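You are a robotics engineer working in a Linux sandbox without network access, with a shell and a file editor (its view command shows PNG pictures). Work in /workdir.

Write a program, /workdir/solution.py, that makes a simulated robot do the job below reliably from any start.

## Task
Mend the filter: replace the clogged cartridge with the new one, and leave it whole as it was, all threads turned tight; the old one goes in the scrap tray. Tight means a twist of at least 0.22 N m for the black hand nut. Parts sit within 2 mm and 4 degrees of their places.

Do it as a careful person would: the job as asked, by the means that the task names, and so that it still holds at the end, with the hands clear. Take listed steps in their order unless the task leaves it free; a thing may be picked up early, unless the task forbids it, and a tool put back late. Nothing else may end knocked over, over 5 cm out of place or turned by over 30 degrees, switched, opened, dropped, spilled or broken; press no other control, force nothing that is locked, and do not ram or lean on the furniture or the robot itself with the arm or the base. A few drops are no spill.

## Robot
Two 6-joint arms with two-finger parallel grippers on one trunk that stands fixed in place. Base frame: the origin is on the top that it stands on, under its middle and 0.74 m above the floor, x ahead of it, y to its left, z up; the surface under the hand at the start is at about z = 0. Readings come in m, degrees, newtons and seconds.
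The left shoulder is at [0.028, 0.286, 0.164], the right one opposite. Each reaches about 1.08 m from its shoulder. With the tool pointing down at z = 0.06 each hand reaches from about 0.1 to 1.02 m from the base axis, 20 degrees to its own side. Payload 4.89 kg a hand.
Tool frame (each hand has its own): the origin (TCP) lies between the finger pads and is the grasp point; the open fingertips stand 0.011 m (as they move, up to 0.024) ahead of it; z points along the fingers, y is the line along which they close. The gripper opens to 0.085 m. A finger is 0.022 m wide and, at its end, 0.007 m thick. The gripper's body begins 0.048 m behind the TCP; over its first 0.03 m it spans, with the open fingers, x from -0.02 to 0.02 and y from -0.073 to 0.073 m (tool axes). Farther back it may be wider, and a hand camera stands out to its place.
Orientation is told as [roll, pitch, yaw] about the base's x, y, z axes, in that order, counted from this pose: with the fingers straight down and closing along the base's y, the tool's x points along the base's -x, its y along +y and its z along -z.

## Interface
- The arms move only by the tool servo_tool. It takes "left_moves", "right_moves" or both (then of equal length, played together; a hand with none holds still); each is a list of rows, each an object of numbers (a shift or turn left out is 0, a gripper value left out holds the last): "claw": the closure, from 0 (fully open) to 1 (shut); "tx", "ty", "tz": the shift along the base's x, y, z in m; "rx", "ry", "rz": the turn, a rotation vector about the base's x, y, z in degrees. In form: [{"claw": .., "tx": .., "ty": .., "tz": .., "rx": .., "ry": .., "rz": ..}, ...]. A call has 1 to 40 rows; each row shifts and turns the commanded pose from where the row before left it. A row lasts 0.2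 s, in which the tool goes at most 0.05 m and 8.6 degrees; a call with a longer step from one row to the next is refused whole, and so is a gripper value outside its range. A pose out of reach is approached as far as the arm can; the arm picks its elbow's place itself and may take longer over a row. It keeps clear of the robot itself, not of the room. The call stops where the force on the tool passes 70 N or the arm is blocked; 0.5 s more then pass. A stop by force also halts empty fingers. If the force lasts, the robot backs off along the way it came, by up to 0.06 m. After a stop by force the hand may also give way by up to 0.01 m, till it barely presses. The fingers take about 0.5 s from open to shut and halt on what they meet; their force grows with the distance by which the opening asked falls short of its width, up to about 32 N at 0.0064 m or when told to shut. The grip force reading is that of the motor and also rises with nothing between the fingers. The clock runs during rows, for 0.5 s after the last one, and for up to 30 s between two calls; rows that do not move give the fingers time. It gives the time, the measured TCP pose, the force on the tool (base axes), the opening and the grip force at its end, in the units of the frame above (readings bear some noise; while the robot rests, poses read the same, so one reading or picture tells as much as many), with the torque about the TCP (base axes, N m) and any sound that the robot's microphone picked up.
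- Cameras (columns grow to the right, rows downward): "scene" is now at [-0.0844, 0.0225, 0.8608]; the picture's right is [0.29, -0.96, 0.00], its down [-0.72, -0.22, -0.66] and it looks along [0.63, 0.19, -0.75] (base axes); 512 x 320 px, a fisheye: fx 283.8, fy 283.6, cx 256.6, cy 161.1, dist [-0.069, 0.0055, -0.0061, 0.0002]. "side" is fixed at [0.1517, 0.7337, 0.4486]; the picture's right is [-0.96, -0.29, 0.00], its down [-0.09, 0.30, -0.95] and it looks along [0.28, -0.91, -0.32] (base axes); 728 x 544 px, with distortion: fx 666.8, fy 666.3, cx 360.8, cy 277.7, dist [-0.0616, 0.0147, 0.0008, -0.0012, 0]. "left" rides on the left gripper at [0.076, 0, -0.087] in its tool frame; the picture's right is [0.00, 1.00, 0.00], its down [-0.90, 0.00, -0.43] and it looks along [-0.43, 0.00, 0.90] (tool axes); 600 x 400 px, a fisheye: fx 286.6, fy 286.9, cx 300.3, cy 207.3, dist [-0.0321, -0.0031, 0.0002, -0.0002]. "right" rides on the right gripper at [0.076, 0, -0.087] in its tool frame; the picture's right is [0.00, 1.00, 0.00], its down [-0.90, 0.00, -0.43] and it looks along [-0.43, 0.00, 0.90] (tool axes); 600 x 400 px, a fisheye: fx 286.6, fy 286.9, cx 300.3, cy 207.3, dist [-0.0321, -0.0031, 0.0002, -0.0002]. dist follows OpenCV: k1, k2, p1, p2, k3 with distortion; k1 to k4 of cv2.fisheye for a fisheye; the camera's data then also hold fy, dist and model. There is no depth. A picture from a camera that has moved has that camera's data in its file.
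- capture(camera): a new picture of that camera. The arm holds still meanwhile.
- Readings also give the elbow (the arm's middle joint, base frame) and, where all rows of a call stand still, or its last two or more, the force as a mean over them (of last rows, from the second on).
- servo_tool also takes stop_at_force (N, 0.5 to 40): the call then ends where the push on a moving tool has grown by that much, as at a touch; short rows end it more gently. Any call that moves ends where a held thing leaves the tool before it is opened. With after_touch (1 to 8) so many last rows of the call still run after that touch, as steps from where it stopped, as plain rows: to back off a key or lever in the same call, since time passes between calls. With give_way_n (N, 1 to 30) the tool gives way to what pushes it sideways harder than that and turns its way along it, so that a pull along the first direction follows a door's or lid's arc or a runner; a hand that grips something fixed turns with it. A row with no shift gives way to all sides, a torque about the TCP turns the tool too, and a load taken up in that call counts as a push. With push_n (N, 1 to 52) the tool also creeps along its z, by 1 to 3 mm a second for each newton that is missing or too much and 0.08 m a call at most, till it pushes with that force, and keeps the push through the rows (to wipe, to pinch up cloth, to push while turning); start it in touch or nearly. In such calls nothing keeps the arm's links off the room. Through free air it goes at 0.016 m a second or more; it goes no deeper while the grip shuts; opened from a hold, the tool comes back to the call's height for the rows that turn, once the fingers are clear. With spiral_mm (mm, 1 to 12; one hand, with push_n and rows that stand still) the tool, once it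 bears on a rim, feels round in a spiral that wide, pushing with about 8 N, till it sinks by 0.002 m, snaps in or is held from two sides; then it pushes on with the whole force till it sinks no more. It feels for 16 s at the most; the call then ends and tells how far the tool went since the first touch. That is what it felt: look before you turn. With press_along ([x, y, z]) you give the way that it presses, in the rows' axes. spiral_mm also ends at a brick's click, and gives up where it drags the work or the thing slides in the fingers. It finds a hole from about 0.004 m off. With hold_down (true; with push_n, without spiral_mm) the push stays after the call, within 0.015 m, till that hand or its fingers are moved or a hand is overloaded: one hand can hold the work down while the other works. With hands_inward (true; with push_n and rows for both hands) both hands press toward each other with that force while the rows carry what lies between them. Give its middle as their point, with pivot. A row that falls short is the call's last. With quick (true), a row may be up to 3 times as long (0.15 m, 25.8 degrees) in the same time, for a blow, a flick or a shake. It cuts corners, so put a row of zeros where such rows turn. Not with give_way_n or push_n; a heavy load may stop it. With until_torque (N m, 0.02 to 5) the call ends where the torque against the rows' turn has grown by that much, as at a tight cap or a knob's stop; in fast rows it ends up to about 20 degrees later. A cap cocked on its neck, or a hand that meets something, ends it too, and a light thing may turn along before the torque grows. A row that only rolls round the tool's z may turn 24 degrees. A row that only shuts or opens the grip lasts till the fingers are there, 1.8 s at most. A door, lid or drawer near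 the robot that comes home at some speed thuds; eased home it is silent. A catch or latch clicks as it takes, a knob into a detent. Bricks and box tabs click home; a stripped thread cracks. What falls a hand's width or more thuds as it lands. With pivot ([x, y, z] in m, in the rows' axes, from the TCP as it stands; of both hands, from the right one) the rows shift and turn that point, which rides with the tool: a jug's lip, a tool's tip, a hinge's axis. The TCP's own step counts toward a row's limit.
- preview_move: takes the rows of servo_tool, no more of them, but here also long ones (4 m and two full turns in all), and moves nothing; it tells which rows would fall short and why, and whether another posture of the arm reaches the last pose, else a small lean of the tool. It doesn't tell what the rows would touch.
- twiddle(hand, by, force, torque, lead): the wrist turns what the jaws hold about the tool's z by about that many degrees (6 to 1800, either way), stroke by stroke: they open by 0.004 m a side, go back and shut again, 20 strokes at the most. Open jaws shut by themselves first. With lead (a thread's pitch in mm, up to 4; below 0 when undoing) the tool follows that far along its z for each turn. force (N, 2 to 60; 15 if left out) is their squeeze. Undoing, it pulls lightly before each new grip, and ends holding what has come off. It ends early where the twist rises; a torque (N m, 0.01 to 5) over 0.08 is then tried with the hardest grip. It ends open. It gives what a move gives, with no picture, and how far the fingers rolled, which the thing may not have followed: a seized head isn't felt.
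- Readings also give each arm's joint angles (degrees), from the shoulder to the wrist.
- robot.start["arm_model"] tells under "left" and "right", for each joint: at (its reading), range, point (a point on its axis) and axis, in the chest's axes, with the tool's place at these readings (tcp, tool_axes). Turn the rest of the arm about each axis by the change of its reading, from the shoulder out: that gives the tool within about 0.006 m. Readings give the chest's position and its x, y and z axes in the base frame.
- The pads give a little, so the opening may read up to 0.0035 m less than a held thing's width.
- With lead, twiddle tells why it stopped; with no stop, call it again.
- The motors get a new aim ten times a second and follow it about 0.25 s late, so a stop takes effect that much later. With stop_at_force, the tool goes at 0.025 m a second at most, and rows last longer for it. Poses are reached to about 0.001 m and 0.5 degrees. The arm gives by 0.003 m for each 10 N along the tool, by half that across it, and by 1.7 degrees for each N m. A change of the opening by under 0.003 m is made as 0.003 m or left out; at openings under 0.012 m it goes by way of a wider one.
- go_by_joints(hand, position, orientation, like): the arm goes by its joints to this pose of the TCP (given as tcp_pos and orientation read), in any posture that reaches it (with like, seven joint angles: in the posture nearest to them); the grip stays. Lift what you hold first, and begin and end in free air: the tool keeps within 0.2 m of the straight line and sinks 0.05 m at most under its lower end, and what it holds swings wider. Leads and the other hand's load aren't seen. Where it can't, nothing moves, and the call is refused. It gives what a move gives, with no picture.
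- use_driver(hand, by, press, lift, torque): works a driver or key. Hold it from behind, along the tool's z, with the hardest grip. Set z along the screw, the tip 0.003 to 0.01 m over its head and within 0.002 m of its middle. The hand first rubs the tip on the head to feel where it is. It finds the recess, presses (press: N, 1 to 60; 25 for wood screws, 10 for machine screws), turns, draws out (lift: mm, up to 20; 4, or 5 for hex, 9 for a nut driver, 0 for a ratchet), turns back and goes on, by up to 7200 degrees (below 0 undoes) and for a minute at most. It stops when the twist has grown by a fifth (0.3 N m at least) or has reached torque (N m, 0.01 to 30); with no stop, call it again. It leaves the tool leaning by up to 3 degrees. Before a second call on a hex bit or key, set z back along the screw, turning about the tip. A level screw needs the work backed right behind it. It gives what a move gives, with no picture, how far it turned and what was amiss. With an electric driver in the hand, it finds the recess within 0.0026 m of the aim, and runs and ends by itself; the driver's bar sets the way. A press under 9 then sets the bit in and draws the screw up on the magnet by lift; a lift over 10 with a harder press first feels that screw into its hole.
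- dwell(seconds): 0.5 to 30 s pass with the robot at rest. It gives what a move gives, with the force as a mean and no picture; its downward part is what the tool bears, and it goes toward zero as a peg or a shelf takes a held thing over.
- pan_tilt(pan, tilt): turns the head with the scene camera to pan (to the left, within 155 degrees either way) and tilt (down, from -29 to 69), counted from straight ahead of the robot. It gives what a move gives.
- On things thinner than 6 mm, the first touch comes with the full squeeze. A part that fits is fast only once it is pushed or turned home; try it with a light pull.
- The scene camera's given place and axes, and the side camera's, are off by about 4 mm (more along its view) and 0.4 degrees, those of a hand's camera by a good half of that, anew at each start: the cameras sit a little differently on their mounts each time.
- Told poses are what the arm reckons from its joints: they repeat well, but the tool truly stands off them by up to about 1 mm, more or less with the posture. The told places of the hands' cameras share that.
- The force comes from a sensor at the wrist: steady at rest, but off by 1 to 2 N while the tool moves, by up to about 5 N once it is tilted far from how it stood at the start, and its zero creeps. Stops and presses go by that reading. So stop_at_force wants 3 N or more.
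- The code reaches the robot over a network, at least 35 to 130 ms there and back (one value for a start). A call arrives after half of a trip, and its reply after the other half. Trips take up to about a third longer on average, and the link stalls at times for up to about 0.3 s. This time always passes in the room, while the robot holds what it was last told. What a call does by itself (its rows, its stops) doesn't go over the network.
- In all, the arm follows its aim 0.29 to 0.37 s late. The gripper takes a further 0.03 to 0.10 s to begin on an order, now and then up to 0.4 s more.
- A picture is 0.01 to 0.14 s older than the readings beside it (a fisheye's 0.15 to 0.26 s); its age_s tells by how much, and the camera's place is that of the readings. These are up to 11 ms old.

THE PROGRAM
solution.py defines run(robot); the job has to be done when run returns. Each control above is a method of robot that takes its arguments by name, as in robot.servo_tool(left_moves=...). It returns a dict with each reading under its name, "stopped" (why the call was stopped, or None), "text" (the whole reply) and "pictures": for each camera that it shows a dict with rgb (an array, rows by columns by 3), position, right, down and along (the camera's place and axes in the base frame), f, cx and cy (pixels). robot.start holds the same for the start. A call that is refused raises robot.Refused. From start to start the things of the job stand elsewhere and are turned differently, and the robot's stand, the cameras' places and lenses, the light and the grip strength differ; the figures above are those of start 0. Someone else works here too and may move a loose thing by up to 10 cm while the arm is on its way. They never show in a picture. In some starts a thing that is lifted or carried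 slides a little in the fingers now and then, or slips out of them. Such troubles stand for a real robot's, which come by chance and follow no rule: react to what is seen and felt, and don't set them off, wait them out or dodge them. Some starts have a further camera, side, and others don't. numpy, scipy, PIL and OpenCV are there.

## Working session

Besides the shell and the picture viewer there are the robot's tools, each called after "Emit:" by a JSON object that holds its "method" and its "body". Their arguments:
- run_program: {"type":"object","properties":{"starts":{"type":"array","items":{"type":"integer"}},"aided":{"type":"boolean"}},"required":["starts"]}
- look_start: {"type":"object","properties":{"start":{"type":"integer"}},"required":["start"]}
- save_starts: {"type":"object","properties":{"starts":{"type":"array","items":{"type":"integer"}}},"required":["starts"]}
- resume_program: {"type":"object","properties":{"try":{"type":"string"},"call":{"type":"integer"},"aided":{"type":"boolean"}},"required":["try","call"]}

Start 0 reads:
clock: 0.0
left_tcp_pos: [0.6016, 0.1543, 0.3109]
left_orientation: [0.0, 0.0, 0.0]
left_contact_force: [-0.2, 0.2, -0.1]
left_ft_torque: [-0.02, -0.02, -0.01]
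left_width: 0.0851
left_grasp_force: 0.1
left_joint angles: [13.3, 13.2, 0.0, 80.4, 93.6, 90.0, 13.3]
left_elbow: [0.153, 0.3909, 0.5782]
right_tcp_pos: [0.5371, -0.2631, 0.3276]
right_orientation: [0.0, -0.1, 0.0]
right_contact_force: [0.1, 0.1, -0.1]
right_ft_torque: [-0.01, 0.01, 0.0]
right_width: 0.0851
right_grasp_force: 0.1
right_joint angles: [2.7, -1.0, 0.0, 93.9, 92.9, 90.0, 2.7]
right_elbow: [0.052, -0.4129, 0.5891]
chest position: [0.0, 0.0001, 0.164]
chest axes: [[1.0, 0.0, 0.0], [0.0, 1.0, 0.0], [0.0, 0.0, 1.0]]
head pan, tilt: [16.6, 48.8]
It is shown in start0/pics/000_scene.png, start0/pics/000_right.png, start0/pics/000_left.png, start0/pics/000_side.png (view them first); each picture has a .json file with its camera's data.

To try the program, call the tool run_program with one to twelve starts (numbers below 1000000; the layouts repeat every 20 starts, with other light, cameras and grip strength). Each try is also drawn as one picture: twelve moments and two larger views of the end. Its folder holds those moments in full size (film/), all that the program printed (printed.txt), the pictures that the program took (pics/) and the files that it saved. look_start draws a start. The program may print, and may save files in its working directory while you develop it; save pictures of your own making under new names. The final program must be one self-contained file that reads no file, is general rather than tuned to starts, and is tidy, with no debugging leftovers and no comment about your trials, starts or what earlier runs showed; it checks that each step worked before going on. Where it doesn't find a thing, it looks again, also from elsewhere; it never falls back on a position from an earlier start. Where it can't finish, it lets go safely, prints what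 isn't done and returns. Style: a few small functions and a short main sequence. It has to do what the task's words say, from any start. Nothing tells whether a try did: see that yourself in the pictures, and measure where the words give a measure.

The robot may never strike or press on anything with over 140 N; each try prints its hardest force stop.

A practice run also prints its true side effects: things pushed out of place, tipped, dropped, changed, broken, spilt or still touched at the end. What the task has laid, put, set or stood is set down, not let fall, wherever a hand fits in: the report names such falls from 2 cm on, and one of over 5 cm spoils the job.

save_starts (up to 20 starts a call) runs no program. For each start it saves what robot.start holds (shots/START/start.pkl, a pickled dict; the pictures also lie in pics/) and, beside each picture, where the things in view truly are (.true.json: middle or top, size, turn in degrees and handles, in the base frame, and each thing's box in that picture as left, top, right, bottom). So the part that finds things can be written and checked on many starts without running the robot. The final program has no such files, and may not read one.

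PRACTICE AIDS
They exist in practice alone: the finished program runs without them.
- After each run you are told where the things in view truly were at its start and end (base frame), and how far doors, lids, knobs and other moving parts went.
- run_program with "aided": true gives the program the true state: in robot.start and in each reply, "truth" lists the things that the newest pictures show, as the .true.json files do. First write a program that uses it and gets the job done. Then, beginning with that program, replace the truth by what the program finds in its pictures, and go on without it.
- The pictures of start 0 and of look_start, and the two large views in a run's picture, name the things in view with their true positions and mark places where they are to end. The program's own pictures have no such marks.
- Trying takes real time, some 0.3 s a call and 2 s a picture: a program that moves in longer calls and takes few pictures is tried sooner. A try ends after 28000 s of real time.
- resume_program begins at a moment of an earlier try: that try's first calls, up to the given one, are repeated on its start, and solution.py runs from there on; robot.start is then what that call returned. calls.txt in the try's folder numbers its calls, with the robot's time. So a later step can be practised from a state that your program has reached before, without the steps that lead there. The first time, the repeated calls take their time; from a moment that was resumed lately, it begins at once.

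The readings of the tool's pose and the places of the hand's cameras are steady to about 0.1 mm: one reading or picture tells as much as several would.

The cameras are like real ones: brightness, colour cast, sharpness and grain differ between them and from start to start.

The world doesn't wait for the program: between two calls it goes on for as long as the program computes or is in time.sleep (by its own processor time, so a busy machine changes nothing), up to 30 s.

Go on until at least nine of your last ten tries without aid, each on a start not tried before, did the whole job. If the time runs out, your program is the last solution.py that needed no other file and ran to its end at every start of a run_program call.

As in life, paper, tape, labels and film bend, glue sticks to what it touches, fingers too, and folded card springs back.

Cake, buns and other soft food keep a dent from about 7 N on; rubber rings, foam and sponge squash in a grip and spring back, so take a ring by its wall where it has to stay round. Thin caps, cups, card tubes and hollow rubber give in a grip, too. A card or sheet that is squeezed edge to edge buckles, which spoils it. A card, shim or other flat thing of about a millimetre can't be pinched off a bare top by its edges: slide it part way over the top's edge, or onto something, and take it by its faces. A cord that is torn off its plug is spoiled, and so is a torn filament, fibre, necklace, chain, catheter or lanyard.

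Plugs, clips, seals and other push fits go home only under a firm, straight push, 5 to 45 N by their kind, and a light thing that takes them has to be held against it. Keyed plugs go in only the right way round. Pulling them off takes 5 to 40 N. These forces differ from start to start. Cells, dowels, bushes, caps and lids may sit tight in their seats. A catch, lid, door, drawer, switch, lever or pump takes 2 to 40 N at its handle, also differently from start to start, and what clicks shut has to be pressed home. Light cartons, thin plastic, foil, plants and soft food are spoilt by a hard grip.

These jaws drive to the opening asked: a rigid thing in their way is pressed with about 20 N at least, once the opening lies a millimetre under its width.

```bash
cd /workdir; ls -laR . | head -50; cat start0/pics/*.json; nproc; python3 -c "import cv2, scipy, numpy; print(cv2.__version__, scipy.__version__, numpy.__version__)"
```

```text
.:
total 16
drwxr-xr-x  4 agent agent 4096 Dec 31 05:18 .
drwxr-xr-x 22 root  root  4096 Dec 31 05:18 ..
drwxr-xr-x  2 agent agent 4096 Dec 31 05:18 pics
drwxr-xr-x  3 agent agent 4096 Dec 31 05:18 start0

./pics:
total 8
drwxr-xr-x 2 agent agent 4096 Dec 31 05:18 .
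drwxr-xr-x 4 agent agent 4096 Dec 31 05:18 ..

./start0:
total 12
drwxr-xr-x 3 agent agent 4096 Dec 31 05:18 .
drwxr-xr-x 4 agent agent 4096 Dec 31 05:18 ..
drwxr-xr-x 2 agent agent 4096 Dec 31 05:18 pics

./start0/pics:
total 1564
drwxr-xr-x 2 agent agent   4096 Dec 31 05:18 .
drwxr-xr-x 3 agent agent   4096 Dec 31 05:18 ..
-rw-r--r-- 1 agent agent    274 Jan  1  1970 000_left.json
-rw-r--r-- 1 agent agent 311649 Jan  1  1970 000_left.png
-rw-r--r-- 1 agent agent    273 Jan  1  1970 000_right.json
-rw-r--r-- 1 agent agent 347542 Jan  1  1970 000_right.png
-rw-r--r-- 1 agent agent    274 Jan  1  1970 000_scene.json
-rw-r--r-- 1 agent agent 249170 Jan  1  1970 000_scene.png
-rw-r--r-- 1 agent agent    277 Jan  1  1970 000_side.json
-rw-r--r-- 1 agent agent 659578 Jan  1  1970 000_side.png
{"position": [0.5267, 0.155, 0.3981], "right": [0.0005, 1.0, -0.0004], "down": [0.9036, -0.0002, 0.4283], "along": [0.4283, -0.0006, -0.9036], "f": 286.6, "cx": 300.3, "cy": 207.3, "fy": 286.9, "dist": [-0.0321, -0.0031, 0.0002, -0.0002], "model": "fisheye", "age_s": 0.245}{"position": [0.4607, -0.2626, 0.4143], "right": [0.0009, 1.0, -0.0], "down": [0.9029, -0.0008, 0.4298], "along": [0.4298, -0.0004, -0.9029], "f": 286.6, "cx": 300.3, "cy": 207.3, "fy": 286.9, "dist": [-0.0321, -0.0031, 0.0002, -0.0002], "model": "fisheye", "age_s": 0.229}{"position": [-0.0844, 0.0225, 0.8608], "right": [0.2859, -0.9583, 0.0], "down": [-0.721, -0.2151, -0.6587], "along": [0.6312, 0.1883, -0.7524], "f": 283.8, "cx": 256.6, "cy": 161.1, "fy": 283.6, "dist": [-0.069, 0.0055, -0.0061, 0.0002], "model": "fisheye", "age_s": 0.212}{"position": [0.1517, 0.7337, 0.4486], "right": [-0.9571, -0.2899, 0.0], "down": [-0.0915, 0.3022, -0.9488], "along": [0.275, -0.9081, -0.3158], "f": 666.8, "cx": 360.8, "cy": 277.7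, "fy": 666.3, "dist": [-0.0616, 0.0147, 0.0008, -0.0012, 0], "model": "radial", "age_s": 0.047}2
4.12.0 1.16.1 2.3.5
```

View /workdir/start0/pics/000_scene.png

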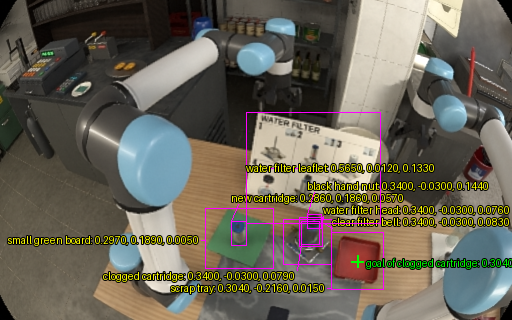

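View /workdir/start0/pics/000_right.png

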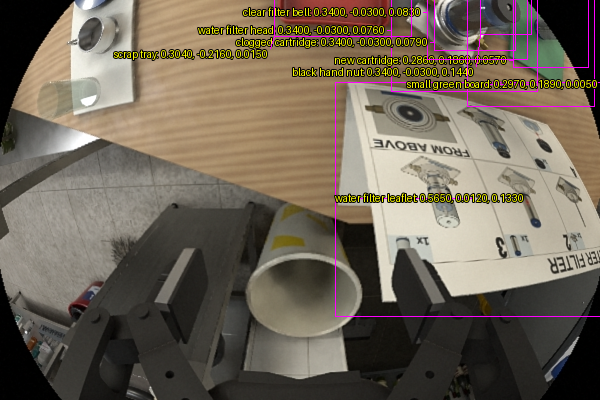

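View /workdir/start0/pics/000_left.png

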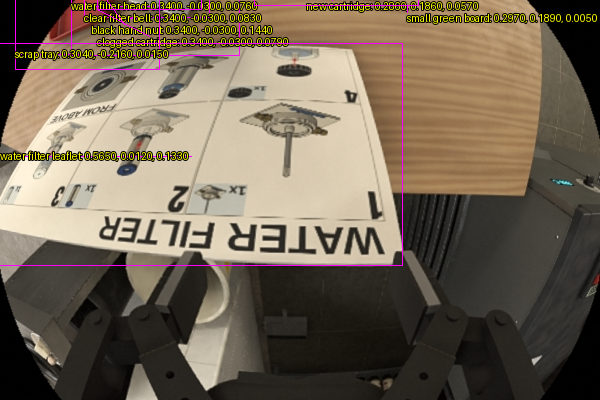

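View /workdir/start0/pics/000_side.png

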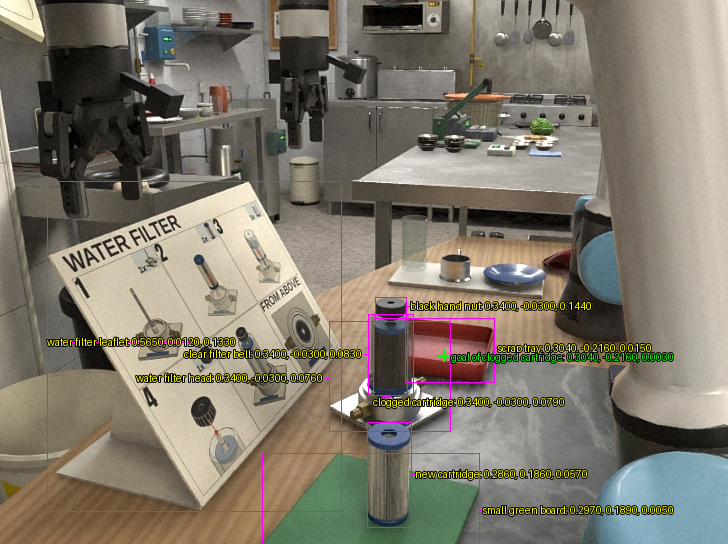

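Emit:
{"method": "save_starts", "body": {"starts": [0,1,2,3,4,5,6,7,8,9,10,11,12,13,14,15,16,17,18,19]}}

```text
shots/0: start.pkl, pics/000_scene.true.json, pics/000_right.true.json, pics/000_left.true.json, pics/000_side.true.json
shots/1: start.pkl, pics/000_scene.true.json, pics/000_right.true.json, pics/000_left.true.json, pics/000_side.true.json
shots/2: start.pkl, pics/000_scene.true.json, pics/000_right.true.json, pics/000_left.true.json, pics/000_side.true.json
shots/3: start.pkl, pics/000_scene.true.json, pics/000_right.true.json, pics/000_left.true.json, pics/000_side.true.json
shots/4: start.pkl, pics/000_scene.true.json, pics/000_right.true.json, pics/000_left.true.json, pics/000_side.true.json
shots/5: start.pkl, pics/000_scene.true.json, pics/000_right.true.json, pics/000_left.true.json, pics/000_side.true.json
shots/6: start.pkl, pics/000_scene.true.json, pics/000_right.true.json, pics/000_left.true.json, pics/000_side.true.json
shots/7: start.pkl, pics/000_scene.true.json, pics/000_right.true.json, pics/000_left.true.json, pics/000_side.true.json
shots/8: start.pkl, pics/000_scene.true.json, pics/000_right.true.json, pics/000_left.true.json, pics/000_side.true.json
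shots/9: start.pkl, pics/000_scene.true.json, pics/000_right.true.json, pics/000_left.true.json, pics/000_side.true.json
shots/10: start.pkl, pics/000_scene.true.json, pics/000_right.true.json, pics/000_left.true.json, pics/000_side.true.json
shots/11: start.pkl, pics/000_scene.true.json, pics/000_right.true.json, pics/000_left.true.json, pics/000_side.true.json
shots/12: start.pkl, pics/000_scene.true.json, pics/000_right.true.json, pics/000_left.true.json, pics/000_side.true.json
shots/13: start.pkl, pics/000_scene.true.json, pics/000_right.true.json, pics/000_left.true.json, pics/000_side.true.json
shots/14: start.pkl, pics/000_scene.true.json, pics/000_right.true.json, pics/000_left.true.json, pics/000_side.true.json
shots/15: start.pkl, pics/000_scene.true.json, pics/000_right.true.json, pics/000_left.true.json, pics/000_side.true.json
shots/16: start.pkl, pics/000_scene.true.json, pics/000_right.true.json, pics/000_left.true.json, pics/000_side.true.json
shots/17: start.pkl, pics/000_scene.true.json, pics/000_right.true.json, pics/000_left.true.json, pics/000_side.true.json
shots/18: start.pkl, pics/000_scene.true.json, pics/000_right.true.json, pics/000_left.true.json, pics/000_side.true.json
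shots/19: start.pkl, pics/000_scene.true.json, pics/000_right.true.json, pics/000_left.true.json, pics/000_side.true.json
```

```bash
cd /workdir; ls shots/0 shots/0/pics; cat shots/0/pics/000_scene.true.json; echo; python3 -c "
import pickle
s=pickle.load(open('shots/0/start.pkl','rb'))
for k,v in s.items():
    if k!='pictures': print(k, repr(v))
print({k:(v if k!='rgb' else v.shape) for k,v in s['pictures']['left'].items()})
"
```

```text
shots/0:
pics
start.pkl

shots/0/pics:
000_left.json
000_left.png
000_left.true.json
000_right.json
000_right.png
000_right.true.json
000_scene.json
000_scene.png
000_scene.true.json
000_side.json
000_side.png
000_side.true.json
{"time_s": 0.0, "things": [{"name": "water filter head", "centre": [0.34, -0.03, 0.076], "size": [0.136, 0.11, 0.151], "yaw": -120.0, "tilt": 0, "foot_top_z": [0.0, 0.151], "box": [283, 219, 331, 264]}, {"name": "new cartridge", "centre": [0.286, 0.186, 0.057], "size": [0.042, 0.042, 0.094], "yaw": -109.0, "tilt": 0, "foot_top_z": [0.01, 0.104], "box": [231, 221, 246, 245]}, {"name": "clear filter bell", "centre": [0.34, -0.03, 0.083], "size": [0.058, 0.058, 0.102], "yaw": -120.0, "tilt": 0, "foot_top_z": [0.032, 0.134], "box": [299, 217, 322, 246]}, {"name": "black hand nut", "centre": [0.34, -0.03, 0.144], "size": [0.038, 0.038, 0.021], "yaw": -120.0, "tilt": 0, "foot_top_z": [0.134, 0.155], "box": [307, 214, 321, 228]}, {"name": "clogged cartridge", "centre": [0.34, -0.03, 0.079], "size": [0.042, 0.042, 0.094], "yaw": -120.0, "tilt": 0, "foot_top_z": [0.032, 0.126], "box": [301, 221, 319, 244]}, {"name": "scrap tray", "top": [0.304, -0.216, 0.003], "size": [0.136, 0.136], "yaw": -91.0}, {"name": "water filter leaflet", "centre": [0.565, 0.012, 0.133], "size": [0.42, 0.193, 0.265], "yaw": -92.0, "tilt": 0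, "foot_top_z": [0.0, 0.265], "box": [246, 112, 380, 223]}, {"name": "scrap tray", "centre": [0.304, -0.216, 0.015], "size": [0.15, 0.15, 0.03], "yaw": -91.0, "tilt": 0, "foot_top_z": [0.0, 0.03], "box": [331, 232, 383, 289]}, {"name": "small green board", "centre": [0.297, 0.189, 0.005], "size": [0.17, 0.17, 0.01], "yaw": -97.0, "tilt": 0, "foot_top_z": [0.0, 0.01], "box": [205, 208, 273, 268]}]}
stopped None
text 'clock: 0.0\nleft_tcp_pos: [0.6016, 0.1543, 0.3109]\nleft_orientation: [0.0, 0.0, 0.0]\nleft_contact_force: [-0.2, 0.2, -0.1]\nleft_ft_torque: [-0.02, -0.02, -0.01]\nleft_width: 0.0851\nleft_grasp_force: 0.1\nleft_joint angles: [13.3, 13.2, 0.0, 80.4, 93.6, 90.0, 13.3]\nleft_elbow: [0.153, 0.3909, 0.5782]\nright_tcp_pos: [0.5371, -0.2631, 0.3276]\nright_orientation: [0.0, -0.1, 0.0]\nright_contact_force: [0.1, 0.1, -0.1]\nright_ft_torque: [-0.01, 0.01, 0.0]\nright_width: 0.0851\nright_grasp_force: 0.1\nright_joint angles: [2.7, -1.0, 0.0, 93.9, 92.9, 90.0, 2.7]\nright_elbow: [0.052, -0.4129, 0.5891]\nchest position: [0.0, 0.0001, 0.164]\nchest axes: [[1.0, 0.0, 0.0], [0.0, 1.0, 0.0], [0.0, 0.0, 1.0]]\nhead pan, tilt: [16.6, 48.8]'
clock 0.0
left_tcp_pos [0.6016, 0.1543, 0.3109]
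left_orientation [0.0, 0.0, 0.0]
left_contact_force [-0.2, 0.2, -0.1]
left_ft_torque [-0.02, -0.02, -0.01]
left_width 0.0851
left_grasp_force 0.1
left_joint angles [13.3, 13.2, 0.0, 80.4, 93.6, 90.0, 13.3]
left_elbow [0.153, 0.3909, 0.5782]
right_tcp_pos [0.5371, -0.2631, 0.3276]
right_orientation [0.0, -0.1, 0.0]
right_contact_force [0.1, 0.1, -0.1]
right_ft_torque [-0.01, 0.01, 0.0]
right_width 0.0851
right_grasp_force 0.1
right_joint angles [2.7, -1.0, 0.0, 93.9, 92.9, 90.0, 2.7]
right_elbow [0.052, -0.4129, 0.5891]
chest position [0.0, 0.0001, 0.164]
chest axes [[1.0, 0.0, 0.0], [0.0, 1.0, 0.0], [0.0, 0.0, 1.0]]
head pan, tilt [16.6, 48.8]
arm_model {'left': {'at': [13.29, 13.24, 0.01, 80.36, 93.56, 89.98, 13.31], 'range': [[-170.0, 170.0], [-95.0, 112.0], [0.0, 0.0], [2.0, 164.0], [-66.0, 273.0], [-170.0, 170.0], [-175.0, 175.0]], 'point': [[0.06, 0.42, 0.0], [0.0283, 0.2857, 0.0], [0.0283, 0.2857, 0.0], [0.1532, 0.3908, 0.4137], [0.5339, 0.3009, 0.3891], [0.5047, 0.1773, 0.3891], [0.6019, 0.1543, 0.289]], 'axis': [[0.0, 0.0, -1.0], [0.2299, 0.9732, 0.0], [0.0, 0.0, 0.0], [0.2299, 0.9732, 0.0], [-0.2299, -0.9732, 0.0], [0.9732, -0.2299, -0.0007], [0.0007, 0.0002, 1.0]], 'slides': [False, False, False, False, False, False, False], 'tcp': [0.6018, 0.1542, 0.147], 'tool_axes': [[-1.0, -0.0003, 0.0007], [-0.0003, 1.0, -0.0002], [-0.0007, -0.0002, -1.0]]}, 'right': {'at': [2.71, -1.02, 0.0, 93.89, 92.93, 90.0, 2.73], 'range': [[-170.0, 170.0], [-95.0, 112.0], [0.0, 0.0], [2.0, 164.0], [-66.0, 273.0], [-170.0, 170.0], [-175.0, 175.0]], 'point': [[0.06, -0.42, 0.0], [0.0535, -0.2822, 0.0], [0.0535, -0.2822, 0.0], [0.0521, -0.4134, 0.425], [0.4432, -0.3948, 0.4053], [0.4372, -0.268, 0.4053], [0.5372, -0.2632, 0.3054]], 'axis': [[0.0, 0.0, 1.0], [-0.0473, 0.9989, 0.0], [0.0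, 0.0, 0.0], [-0.0473, 0.9989, 0.0], [0.0473, -0.9989, 0.0], [-0.9989, -0.0473, -0.0009], [0.0009, 0.0, -1.0]], 'slides': [False, False, False, False, False, False, False], 'tcp': [0.5373, -0.2632, 0.1634], 'tool_axes': [[-1.0, 0.0002, -0.0009], [0.0002, 1.0, 0.0], [0.0009, 0.0, -1.0]]}}
{'position': array([0.5267, 0.155 , 0.3981]), 'right': array([ 5.e-04,  1.e+00, -4.e-04]), 'down': array([ 9.036e-01, -2.000e-04,  4.283e-01]), 'along': array([ 4.283e-01, -6.000e-04, -9.036e-01]), 'f': 286.6, 'cx': 300.3, 'cy': 207.3, 'fy': 286.9, 'dist': array([-0.0321, -0.0031,  0.0002, -0.0002]), 'model': 'fisheye', 'age_s': 0.245, 'rgb': (400, 600, 3)}
```

```bash
cd /workdir; cat > tr.py <<'E'
import json,glob,pickle,sys
def truth(n):
    T={}
    for f in glob.glob(f'shots/{n}/pics/*.true.json'):
        for t in json.load(open(f))['things']:
            k=t['name']+('' if 'centre' in t else '_top')
            T[k]=t
    return T
if __name__=='__main__':
  for n in map(int,sys.argv[1:]):
    s=pickle.load(open(f'shots/{n}/start.pkl','rb'))
    print('==',n,s['left_tcp_pos'],s['left_orientation'],s['right_tcp_pos'],s['right_orientation'],s['chest position'],s['head pan, tilt'],list(s['pictures']), s['pictures']['scene']['position'])
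    for k,t in sorted(truth(n).items()):
        print('   ',k,t.get('centre',t.get('top')),t['size'],t['yaw'],t.get('foot_top_z'))
E
python3 tr.py $(seq 0 19)
python3 -c "
from PIL import Image
for c,(w,h) in dict(scene=(512,320)).items():
  for p in range(2):
    im=Image.new('RGB',(w*3,h*4))
    for i in range(10):
        im.paste(Image.open(f'shots/{i+10*p}/pics/000_{c}.png'),((i%3)*w,(i//3)*h))
    im.save(f'pics/m_{c}{p}.png')
"
```

```text
== 0 [0.6016, 0.1543, 0.3109] [0.0, 0.0, 0.0] [0.5371, -0.2631, 0.3276] [0.0, -0.1, 0.0] [0.0, 0.0001, 0.164] [16.6, 48.8] ['scene', 'right', 'left', 'side'] [-0.0844  0.0225  0.8608]
    black hand nut [0.34, -0.03, 0.144] [0.038, 0.038, 0.021] -120.0 [0.134, 0.155]
    clear filter bell [0.34, -0.03, 0.083] [0.058, 0.058, 0.102] -120.0 [0.032, 0.134]
    clogged cartridge [0.34, -0.03, 0.079] [0.042, 0.042, 0.094] -120.0 [0.032, 0.126]
    new cartridge [0.286, 0.186, 0.057] [0.042, 0.042, 0.094] -109.0 [0.01, 0.104]
    scrap tray [0.304, -0.216, 0.015] [0.15, 0.15, 0.03] -91.0 [0.0, 0.03]
    scrap tray_top [0.304, -0.216, 0.003] [0.136, 0.136] -91.0 None
    small green board [0.297, 0.189, 0.005] [0.17, 0.17, 0.01] -97.0 [0.0, 0.01]
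    water filter head [0.34, -0.03, 0.076] [0.136, 0.11, 0.151] -120.0 [0.0, 0.151]
    water filter leaflet [0.565, 0.012, 0.133] [0.42, 0.193, 0.265] -92.0 [0.0, 0.265]
== 1 [0.5284, 0.188, 0.3582] [0.0, 0.0, 0.0] [0.4774, -0.2948, 0.3685] [0.0, 0.0, 0.0] [-0.0002, 0.0001, 0.164] [-27.3, 68.8] ['scene', 'right', 'left', 'side'] [-0.1099 -0.0258  0.837 ]
    black hand nut [0.356, -0.036, 0.144] [0.038, 0.038, 0.021] -138.0 [0.134, 0.155]
    clear filter bell [0.356, -0.036, 0.083] [0.058, 0.058, 0.102] -138.0 [0.032, 0.134]
    clogged cartridge [0.356, -0.036, 0.079] [0.042, 0.042, 0.094] -138.0 [0.032, 0.126]
    new cartridge [0.271, 0.211, 0.057] [0.042, 0.042, 0.094] -55.0 [0.01, 0.104]
    scrap tray [0.312, -0.25, 0.015] [0.15, 0.15, 0.03] -110.0 [0.0, 0.03]
    scrap tray_top [0.312, -0.25, 0.003] [0.136, 0.136] -110.0 None
    small green board [0.313, 0.219, 0.005] [0.17, 0.17, 0.01] -89.0 [0.0, 0.01]
    water filter head [0.356, -0.036, 0.076] [0.136, 0.11, 0.151] -138.0 [0.0, 0.151]
    water filter leaflet [0.568, 0.058, 0.133] [0.42, 0.193, 0.265] -91.0 [0.0, 0.265]
== 2 [0.5604, 0.0166, 0.3355] [0.0, 0.0, 0.0] [0.5765, -0.5268, 0.3414] [0.0, 0.0, 0.0] [0.0, -0.0, 0.1639] [-1.8, 53.9] ['scene', 'right', 'left', 'side'] [-0.086  -0.0023  0.8541]
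    black hand nut [0.236, -0.066, 0.144] [0.038, 0.038, 0.021] -61.0 [0.134, 0.155]
    clear filter bell [0.236, -0.066, 0.083] [0.058, 0.058, 0.102] -61.0 [0.032, 0.134]
    clogged cartridge [0.236, -0.066, 0.079] [0.042, 0.042, 0.094] -61.0 [0.032, 0.126]
    glass holder [0.39, -0.647, 0.035] [0.092, 0.068, 0.05] -90.0 [0.01, 0.06]
    new cartridge [0.373, 0.081, 0.057] [0.042, 0.042, 0.094] 47.0 [0.01, 0.104]
    scrap tray_top [0.371, -0.302, 0.003] [0.136, 0.136] -63.0 None
    small green board [0.34, 0.16, 0.005] [0.17, 0.17, 0.01] -90.0 [0.0, 0.01]
    tall coffee glass [0.485, -0.67, 0.066] [0.059, 0.056, 0.112] -90.0 [0.01, 0.122]
    water filter head [0.236, -0.066, 0.076] [0.136, 0.11, 0.151] -61.0 [0.0, 0.151]
    water filter leaflet [0.614, 0.093, 0.133] [0.42, 0.193, 0.265] -94.0 [0.0, 0.265]
    white serving board [0.365, -0.65, 0.005] [0.15, 0.31, 0.01] -90.0 [0.0, 0.01]
== 3 [0.4677, 0.3095, 0.4124] [0.0, 0.0, 0.0] [0.4604, -0.115, 0.3754] [0.0, -0.1, 0.0] [0.0002, -0.0, 0.1639] [30.3, 67.3] ['scene', 'right', 'left', 'side'] [-0.1097  0.0293  0.8385]
    black hand nut [0.264, 0.037, 0.144] [0.038, 0.038, 0.021] -87.0 [0.134, 0.155]
    clear filter bell [0.264, 0.037, 0.083] [0.058, 0.058, 0.102] -87.0 [0.032, 0.134]
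    clogged cartridge [0.264, 0.037, 0.079] [0.042, 0.042, 0.094] -87.0 [0.032, 0.126]
    new cartridge [0.32, 0.246, 0.057] [0.042, 0.042, 0.094] -22.0 [0.01, 0.104]
    scrap tray [0.323, -0.19, 0.015] [0.15, 0.15, 0.03] -84.0 [0.0, 0.03]
    scrap tray_top [0.323, -0.19, 0.003] [0.136, 0.136] -84.0 None
    small green board [0.289, 0.258, 0.005] [0.17, 0.17, 0.01] -103.0 [0.0, 0.01]
    water filter head [0.264, 0.037, 0.076] [0.136, 0.11, 0.151] -87.0 [0.0, 0.151]
    water filter leaflet [0.552, 0.1, 0.133] [0.42, 0.193, 0.265] -93.0 [0.0, 0.265]
== 4 [0.5324, 0.1755, 0.393] [0.0, 0.0, 0.0] [0.5951, -0.2824, 0.3537] [0.0, 0.0, 0.0] [0.0, -0.0001, 0.164] [-29.9, 68.8] ['scene', 'right', 'left', 'side'] [-0.1112 -0.0281  0.837 ]
    black hand nut [0.208, -0.032, 0.144] [0.038, 0.038, 0.021] -111.0 [0.134, 0.155]
    clear filter bell [0.208, -0.032, 0.083] [0.058, 0.058, 0.102] -111.0 [0.032, 0.134]
    clogged cartridge [0.208, -0.032, 0.079] [0.042, 0.042, 0.094] -111.0 [0.032, 0.126]
    new cartridge [0.215, 0.195, 0.057] [0.042, 0.042, 0.094] 139.0 [0.01, 0.104]
    scrap tray_top [0.286, -0.22, 0.003] [0.136, 0.136] -103.0 None
    water filter head [0.208, -0.032, 0.076] [0.136, 0.11, 0.151] -111.0 [0.0, 0.151]
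    water filter leaflet [0.551, 0.04, 0.133] [0.42, 0.193, 0.265] -85.0 [0.0, 0.265]
== 5 [0.5981, 0.3827, 0.3408] [0.0, 0.0, 0.0] [0.4741, -0.028, 0.4007] [0.0, 0.0, -0.1] [0.0, 0.0001, 0.1641] [-10.1, 56.4] ['scene', 'right', 'left', 'side'] [-0.0897 -0.0125  0.8509]
    black hand nut [0.332, 0.096, 0.144] [0.038, 0.038, 0.021] -83.0 [0.134, 0.155]
    clear filter bell [0.332, 0.096, 0.083] [0.058, 0.058, 0.102] -83.0 [0.032, 0.134]
    clogged cartridge [0.332, 0.096, 0.079] [0.042, 0.042, 0.094] -83.0 [0.032, 0.126]
    new cartridge [0.141, 0.197, 0.021] [0.042, 0.042, 0.094] -12.0 [-0.008, 0.05]
    scrap tray [0.345, -0.083, 0.015] [0.15, 0.15, 0.03] -95.0 [0.0, 0.03]
    scrap tray_top [0.345, -0.083, 0.003] [0.136, 0.136] -95.0 None
    small green board [0.34, 0.31, 0.005] [0.17, 0.17, 0.01] -90.0 [0.0, 0.01]
    water filter head [0.332, 0.096, 0.076] [0.136, 0.11, 0.151] -83.0 [0.0, 0.151]
    water filter leaflet [0.608, 0.137, 0.133] [0.42, 0.193, 0.265] -92.0 [0.0, 0.265]
== 6 [0.5003, 0.2543, 0.3897] [0.0, 0.0, 0.0] [0.5347, -0.1709, 0.3332] [0.0, 0.0, 0.0] [0.0001, -0.0001, 0.164] [-7.0, 68.8] ['scene', 'right', 'left', 'side'] [-0.1041 -0.0069  0.8371]
    black hand nut [0.312, 0.042, 0.144] [0.038, 0.038, 0.021] -126.0 [0.134, 0.155]
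    clear filter bell [0.312, 0.042, 0.083] [0.058, 0.058, 0.102] -126.0 [0.032, 0.134]
    clogged cartridge [0.312, 0.042, 0.079] [0.042, 0.042, 0.094] -126.0 [0.032, 0.126]
    new cartridge [0.314, 0.24, 0.057] [0.042, 0.042, 0.094] -52.0 [0.01, 0.104]
    scrap tray [0.351, -0.179, 0.015] [0.15, 0.15, 0.03] -88.0 [0.0, 0.03]
    scrap tray_top [0.351, -0.179, 0.003] [0.136, 0.136] -88.0 None
    small green board [0.349, 0.256, 0.005] [0.17, 0.17, 0.01] -77.0 [0.0, 0.01]
    water filter head [0.312, 0.042, 0.076] [0.136, 0.11, 0.151] -126.0 [0.0, 0.151]
    water filter leaflet [0.596, 0.123, 0.133] [0.42, 0.193, 0.265] -82.0 [0.0, 0.265]
== 7 [0.5381, 0.1587, 0.3337] [0.0, 0.0, 0.0] [0.5323, -0.1792, 0.377] [-0.2, 0.1, 0.1] [-0.0002, -0.0, 0.164] [15.2, 68.8] ['scene', 'right', 'left', 'side'] [-0.1056  0.0148  0.837 ]
    black hand nut [0.404, 0.003, 0.144] [0.038, 0.038, 0.021] -107.0 [0.134, 0.155]
    clear filter bell [0.404, 0.003, 0.083] [0.058, 0.058, 0.102] -107.0 [0.032, 0.134]
    clogged cartridge [0.404, 0.003, 0.079] [0.042, 0.042, 0.094] -107.0 [0.032, 0.126]
    new cartridge [0.39, 0.173, 0.057] [0.042, 0.042, 0.094] 77.0 [0.01, 0.104]
    scrap tray [0.338, -0.225, 0.015] [0.15, 0.15, 0.03] -74.0 [0.0, 0.03]
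    scrap tray_top [0.338, -0.225, 0.003] [0.136, 0.136] -74.0 None
    small green board [0.346, 0.213, 0.005] [0.17, 0.17, 0.01] -97.0 [0.0, 0.01]
    water filter head [0.404, 0.003, 0.076] [0.136, 0.11, 0.151] -107.0 [0.0, 0.151]
    water filter leaflet [0.619, 0.046, 0.133] [0.42, 0.193, 0.265] -88.0 [0.0, 0.265]
== 8 [0.5591, 0.3082, 0.3809] [0.0, 0.0, 0.1] [0.5614, -0.2645, 0.3838] [0.0, 0.0, 0.0] [0.0001, 0.0, 0.1639] [-23.7, 52.3] ['scene', 'right', 'left', 'side'] [-0.0908 -0.0304  0.8561]
    black hand nut [0.411, 0.025, 0.144] [0.038, 0.038, 0.021] -123.0 [0.134, 0.155]
    clear filter bell [0.411, 0.025, 0.083] [0.058, 0.058, 0.102] -123.0 [0.032, 0.134]
    clogged cartridge [0.411, 0.025, 0.079] [0.042, 0.042, 0.094] -123.0 [0.032, 0.126]
    new cartridge [0.248, 0.099, 0.021] [0.042, 0.042, 0.094] -4.0 [-0.004, 0.046]
    scrap tray [0.37, -0.205, 0.015] [0.15, 0.15, 0.03] -107.0 [0.0, 0.03]
    scrap tray_top [0.37, -0.205, 0.003] [0.136, 0.136] -107.0 None
    small green board [0.337, 0.252, 0.005] [0.17, 0.17, 0.01] -96.0 [0.0, 0.01]
    water filter head [0.411, 0.025, 0.076] [0.136, 0.11, 0.151] -123.0 [0.0, 0.151]
    water filter leaflet [0.618, 0.138, 0.133] [0.42, 0.193, 0.265] -92.0 [0.0, 0.265]
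== 9 [0.5325, 0.1743, 0.3249] [0.0, 0.0, 0.0] [0.5372, -0.1616, 0.3624] [0.1, 0.0, -0.1] [0.0001, -0.0, 0.1641] [19.7, 50.0] ['scene', 'right', 'left', 'side'] [-0.0868  0.0263  0.8592]
    black hand nut [0.244, 0.007, 0.144] [0.038, 0.038, 0.021] -104.0 [0.134, 0.155]
    clear filter bell [0.244, 0.007, 0.083] [0.058, 0.058, 0.102] -104.0 [0.032, 0.134]
    clogged cartridge [0.244, 0.007, 0.079] [0.042, 0.042, 0.094] -104.0 [0.032, 0.126]
    new cartridge [0.329, 0.186, 0.057] [0.042, 0.042, 0.094] -146.0 [0.01, 0.104]
    scrap tray [0.312, -0.2, 0.015] [0.15, 0.15, 0.03] -100.0 [0.0, 0.03]
    scrap tray_top [0.312, -0.2, 0.003] [0.136, 0.136] -100.0 None
    small green board [0.292, 0.229, 0.005] [0.17, 0.17, 0.01] -88.0 [0.0, 0.01]
    water filter head [0.244, 0.007, 0.076] [0.136, 0.11, 0.151] -104.0 [0.0, 0.151]
    water filter leaflet [0.558, 0.093, 0.133] [0.42, 0.193, 0.265] -85.0 [0.0, 0.265]
== 10 [0.4919, 0.2697, 0.3294] [0.0, 0.0, 0.0] [0.5496, -0.1138, 0.3187] [0.0, 0.0, 0.0] [-0.0001, -0.0001, 0.1639] [-3.3, 58.5] ['scene', 'right', 'left', 'side'] [-0.0912 -0.0039  0.8482]
    black hand nut [0.395, 0.056, 0.144] [0.038, 0.038, 0.021] -62.0 [0.134, 0.155]
    clear filter bell [0.395, 0.056, 0.083] [0.058, 0.058, 0.102] -62.0 [0.032, 0.134]
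    clogged cartridge [0.395, 0.056, 0.079] [0.042, 0.042, 0.094] -62.0 [0.032, 0.126]
    new cartridge [0.205, 0.255, 0.02] [0.042, 0.042, 0.094] -91.0 [-0.009, 0.05]
    scrap tray [0.349, -0.196, 0.015] [0.15, 0.15, 0.03] -102.0 [0.0, 0.03]
    scrap tray_top [0.349, -0.196, 0.003] [0.136, 0.136] -102.0 None
    small green board [0.365, 0.266, 0.005] [0.17, 0.17, 0.01] -90.0 [0.0, 0.01]
    water filter head [0.395, 0.056, 0.076] [0.136, 0.11, 0.151] -62.0 [0.0, 0.151]
    water filter leaflet [0.6, 0.156, 0.133] [0.42, 0.193, 0.265] -88.0 [0.0, 0.265]
== 11 [0.5231, 0.3221, 0.4115] [0.0, 0.0, 0.0] [0.5535, -0.092, 0.3151] [0.0, -0.1, 0.0] [0.0, 0.0001, 0.1642] [0.0, 65.0] ['scene', 'right', 'left', 'side'] [-0.0988 -0.      0.8408]
    black hand nut [0.352, 0.073, 0.144] [0.038, 0.038, 0.021] -73.0 [0.134, 0.155]
    clear filter bell [0.352, 0.073, 0.083] [0.058, 0.058, 0.102] -73.0 [0.032, 0.134]
    clogged cartridge [0.352, 0.073, 0.079] [0.042, 0.042, 0.094] -73.0 [0.032, 0.126]
    new cartridge [0.289, 0.292, 0.057] [0.042, 0.042, 0.094] 24.0 [0.01, 0.104]
    scrap tray [0.327, -0.144, 0.015] [0.15, 0.15, 0.03] -112.0 [0.0, 0.03]
    scrap tray_top [0.327, -0.144, 0.003] [0.136, 0.136] -112.0 None
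    water filter head [0.352, 0.073, 0.076] [0.136, 0.11, 0.151] -73.0 [0.0, 0.151]
    water filter leaflet [0.544, 0.189, 0.133] [0.42, 0.193, 0.265] -89.0 [0.0, 0.265]
== 12 [0.5273, 0.1921, 0.3482] [0.0, 0.0, 0.0] [0.4909, -0.2713, 0.3177] [0.0, 0.0, 0.0] [0.0001, -0.0001, 0.164] [-31.8, 57.0] ['scene', 'right', 'left', 'side'] [-0.0999 -0.0373  0.8502]
    black hand nut [0.35, -0.048, 0.144] [0.038, 0.038, 0.021] -111.0 [0.134, 0.155]
    clear filter bell [0.35, -0.048, 0.083] [0.058, 0.058, 0.102] -111.0 [0.032, 0.134]
    clogged cartridge [0.35, -0.048, 0.079] [0.042, 0.042, 0.094] -111.0 [0.032, 0.126]
    new cartridge [0.241, 0.215, 0.057] [0.042, 0.042, 0.094] -167.0 [0.01, 0.104]
    scrap tray [0.317, -0.247, 0.015] [0.15, 0.15, 0.03] -82.0 [0.0, 0.03]
    scrap tray_top [0.317, -0.247, 0.003] [0.136, 0.136] -82.0 None
    small green board [0.319, 0.228, 0.005] [0.17, 0.17, 0.01] -104.0 [0.0, 0.01]
    tall coffee glass [0.435, -0.62, 0.066] [0.059, 0.056, 0.112] -90.0 [0.01, 0.122]
    water filter head [0.35, -0.048, 0.076] [0.136, 0.11, 0.151] -111.0 [0.0, 0.151]
    water filter leaflet [0.553, 0.056, 0.133] [0.42, 0.193, 0.265] -86.0 [0.0, 0.265]
== 13 [0.5691, 0.3462, 0.3768] [0.0, 0.0, 0.0] [0.5339, -0.1715, 0.3508] [0.0, 0.0, 0.0] [0.0, 0.0001, 0.164] [29.8, 68.8] ['scene', 'right', 'left', 'side'] [-0.111  0.028  0.837]
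    black hand nut [0.19, 0.033, 0.144] [0.038, 0.038, 0.021] -96.0 [0.134, 0.155]
    clear filter bell [0.19, 0.033, 0.083] [0.058, 0.058, 0.102] -96.0 [0.032, 0.134]
    clogged cartridge [0.19, 0.033, 0.079] [0.042, 0.042, 0.094] -96.0 [0.032, 0.126]
    new cartridge [0.371, 0.191, 0.057] [0.042, 0.042, 0.094] 32.0 [0.01, 0.104]
    scrap tray [0.333, -0.181, 0.015] [0.15, 0.15, 0.03] -103.0 [0.0, 0.03]
    scrap tray_top [0.333, -0.181, 0.003] [0.136, 0.136] -103.0 None
    water filter head [0.19, 0.033, 0.076] [0.136, 0.11, 0.151] -96.0 [0.0, 0.151]
    water filter leaflet [0.559, 0.087, 0.133] [0.42, 0.193, 0.265] -86.0 [0.0, 0.265]
== 14 [0.4654, 0.0898, 0.4073] [0.0, 0.0, -0.1] [0.5627, -0.3967, 0.3816] [-0.1, 0.0, 0.0] [-0.0001, 0.0, 0.1642] [-38.3, 45.8] ['scene', 'right', 'left', 'side'] [-0.0957 -0.0508  0.8645]
    black hand nut [0.339, -0.053, 0.144] [0.038, 0.038, 0.021] -67.0 [0.134, 0.155]
    clear filter bell [0.339, -0.053, 0.083] [0.058, 0.058, 0.102] -67.0 [0.032, 0.134]
    clogged cartridge [0.339, -0.053, 0.079] [0.042, 0.042, 0.094] -67.0 [0.032, 0.126]
    new cartridge [0.284, 0.135, 0.057] [0.042, 0.042, 0.094] -38.0 [0.01, 0.104]
    scrap tray_top [0.338, -0.28, 0.003] [0.136, 0.136] -76.0 None
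    small green board [0.354, 0.156, 0.005] [0.17, 0.17, 0.01] -89.0 [0.0, 0.01]
    tall coffee glass [0.485, -0.67, 0.066] [0.059, 0.056, 0.112] -90.0 [0.01, 0.122]
    water filter head [0.339, -0.053, 0.076] [0.136, 0.11, 0.151] -67.0 [0.0, 0.151]
    water filter leaflet [0.606, -0.032, 0.133] [0.42, 0.193, 0.265] -91.0 [0.0, 0.265]
== 15 [0.4951, 0.2645, 0.4177] [0.0, 0.0, 0.0] [0.521, -0.2075, 0.3221] [0.0, -0.1, 0.0] [0.0002, 0.0001, 0.1641] [-21.1, 64.7] ['scene', 'right', 'left', 'side'] [-0.1026 -0.0222  0.8412]
    black hand nut [0.238, 0.026, 0.144] [0.038, 0.038, 0.021] -106.0 [0.134, 0.155]
    clear filter bell [0.238, 0.026, 0.083] [0.058, 0.058, 0.102] -106.0 [0.032, 0.134]
    clogged cartridge [0.238, 0.026, 0.079] [0.042, 0.042, 0.094] -106.0 [0.032, 0.126]
    new cartridge [0.275, 0.244, 0.057] [0.042, 0.042, 0.094] -152.0 [0.01, 0.104]
    scrap tray [0.349, -0.176, 0.015] [0.15, 0.15, 0.03] -110.0 [0.0, 0.03]
    scrap tray_top [0.349, -0.176, 0.003] [0.136, 0.136] -110.0 None
    small green board [0.328, 0.253, 0.005] [0.17, 0.17, 0.01] -67.0 [0.0, 0.01]
    water filter head [0.238, 0.026, 0.076] [0.136, 0.11, 0.151] -106.0 [0.0, 0.151]
    water filter leaflet [0.599, 0.094, 0.133] [0.42, 0.193, 0.265] -89.0 [0.0, 0.265]
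== 16 [0.5036, 0.425, 0.4162] [0.0, 0.0, 0.0] [0.4717, -0.0528, 0.4128] [0.0, 0.0, 0.0] [-0.0001, -0.0001, 0.164] [29.5, 68.8] ['scene', 'right', 'left', 'side'] [-0.1109  0.0278  0.837 ]
    black hand nut [0.334, 0.105, 0.144] [0.038, 0.038, 0.021] -59.0 [0.134, 0.155]
    clear filter bell [0.334, 0.105, 0.083] [0.058, 0.058, 0.102] -59.0 [0.032, 0.134]
    clogged cartridge [0.334, 0.105, 0.079] [0.042, 0.042, 0.094] -59.0 [0.032, 0.126]
    new cartridge [0.329, 0.267, 0.057] [0.042, 0.042, 0.094] 68.0 [0.01, 0.104]
    scrap tray [0.333, -0.152, 0.015] [0.15, 0.15, 0.03] -102.0 [0.0, 0.03]
    scrap tray_top [0.333, -0.152, 0.003] [0.136, 0.136] -102.0 None
    water filter head [0.334, 0.105, 0.076] [0.136, 0.11, 0.151] -59.0 [0.0, 0.151]
    water filter leaflet [0.555, 0.097, 0.133] [0.42, 0.193, 0.265] -93.0 [0.0, 0.265]
== 17 [0.5518, 0.2843, 0.3712] [0.0, 0.1, -0.1] [0.5288, -0.1886, 0.3262] [0.1, -0.1, -0.1] [0.0, 0.0001, 0.1639] [11.2, 57.9] ['scene', 'right', 'left', 'side'] [-0.0917  0.0136  0.849 ]
    black hand nut [0.287, 0.049, 0.144] [0.038, 0.038, 0.021] -64.0 [0.134, 0.155]
    clear filter bell [0.287, 0.049, 0.083] [0.058, 0.058, 0.102] -64.0 [0.032, 0.134]
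    clogged cartridge [0.287, 0.049, 0.079] [0.042, 0.042, 0.094] -64.0 [0.032, 0.126]
    new cartridge [0.386, 0.204, 0.057] [0.042, 0.042, 0.094] -155.0 [0.01, 0.104]
    scrap tray [0.343, -0.174, 0.015] [0.15, 0.15, 0.03] -62.0 [0.0, 0.03]
    scrap tray_top [0.343, -0.174, 0.003] [0.136, 0.136] -62.0 None
    small green board [0.335, 0.243, 0.005] [0.17, 0.17, 0.01] -96.0 [0.0, 0.01]
    water filter head [0.287, 0.049, 0.076] [0.136, 0.11, 0.151] -64.0 [0.0, 0.151]
    water filter leaflet [0.616, 0.132, 0.133] [0.42, 0.193, 0.265] -93.0 [0.0, 0.265]
== 18 [0.4619, 0.1097, 0.3737] [0.0, 0.1, 0.0] [0.5592, -0.3412, 0.3945] [0.0, 0.0, 0.0] [-0.0, 0.0001, 0.1641] [3.3, 68.1] ['scene', 'right', 'left', 'side'] [-0.1029  0.0033  0.8377]
    black hand nut [0.144, -0.033, 0.144] [0.038, 0.038, 0.021] -58.0 [0.134, 0.155]
    clear filter bell [0.144, -0.033, 0.083] [0.058, 0.058, 0.102] -58.0 [0.032, 0.134]
    clogged cartridge [0.144, -0.033, 0.079] [0.042, 0.042, 0.094] -58.0 [0.032, 0.126]
    new cartridge [0.344, 0.158, 0.057] [0.042, 0.042, 0.094] -109.0 [0.01, 0.104]
    scrap tray_top [0.333, -0.239, 0.003] [0.136, 0.136] -88.0 None
    small green board [0.301, 0.191, 0.005] [0.17, 0.17, 0.01] -106.0 [0.0, 0.01]
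    water filter head [0.144, -0.033, 0.076] [0.136, 0.11, 0.151] -58.0 [0.0, 0.151]
    water filter leaflet [0.545, 0.046, 0.133] [0.42, 0.193, 0.265] -90.0 [0.0, 0.265]
== 19 [0.5923, 0.3876, 0.3128] [0.0, -0.1, 0.0] [0.4663, -0.0883, 0.4006] [0.0, 0.0, 0.0] [-0.0001, -0.0001, 0.164] [2.8, 57.4] ['scene', 'right', 'left', 'side'] [-0.0898  0.0034  0.8496]
    black hand nut [0.239, 0.051, 0.144] [0.038, 0.038, 0.021] -109.0 [0.134, 0.155]
    clear filter bell [0.239, 0.051, 0.083] [0.058, 0.058, 0.102] -109.0 [0.032, 0.134]
    clogged cartridge [0.239, 0.051, 0.079] [0.042, 0.042, 0.094] -109.0 [0.032, 0.126]
    new cartridge [0.397, 0.263, 0.057] [0.042, 0.042, 0.094] -119.0 [0.01, 0.104]
    scrap tray [0.369, -0.19, 0.015] [0.15, 0.15, 0.03] -83.0 [0.0, 0.03]
    scrap tray_top [0.369, -0.19, 0.003] [0.136, 0.136] -83.0 None
    small green board [0.385, 0.274, 0.005] [0.17, 0.17, 0.01] -92.0 [0.0, 0.01]
    water filter head [0.239, 0.051, 0.076] [0.136, 0.11, 0.151] -109.0 [0.0, 0.151]
    water filter leaflet [0.61, 0.182, 0.133] [0.42, 0.193, 0.265] -90.0 [0.0, 0.265]
```

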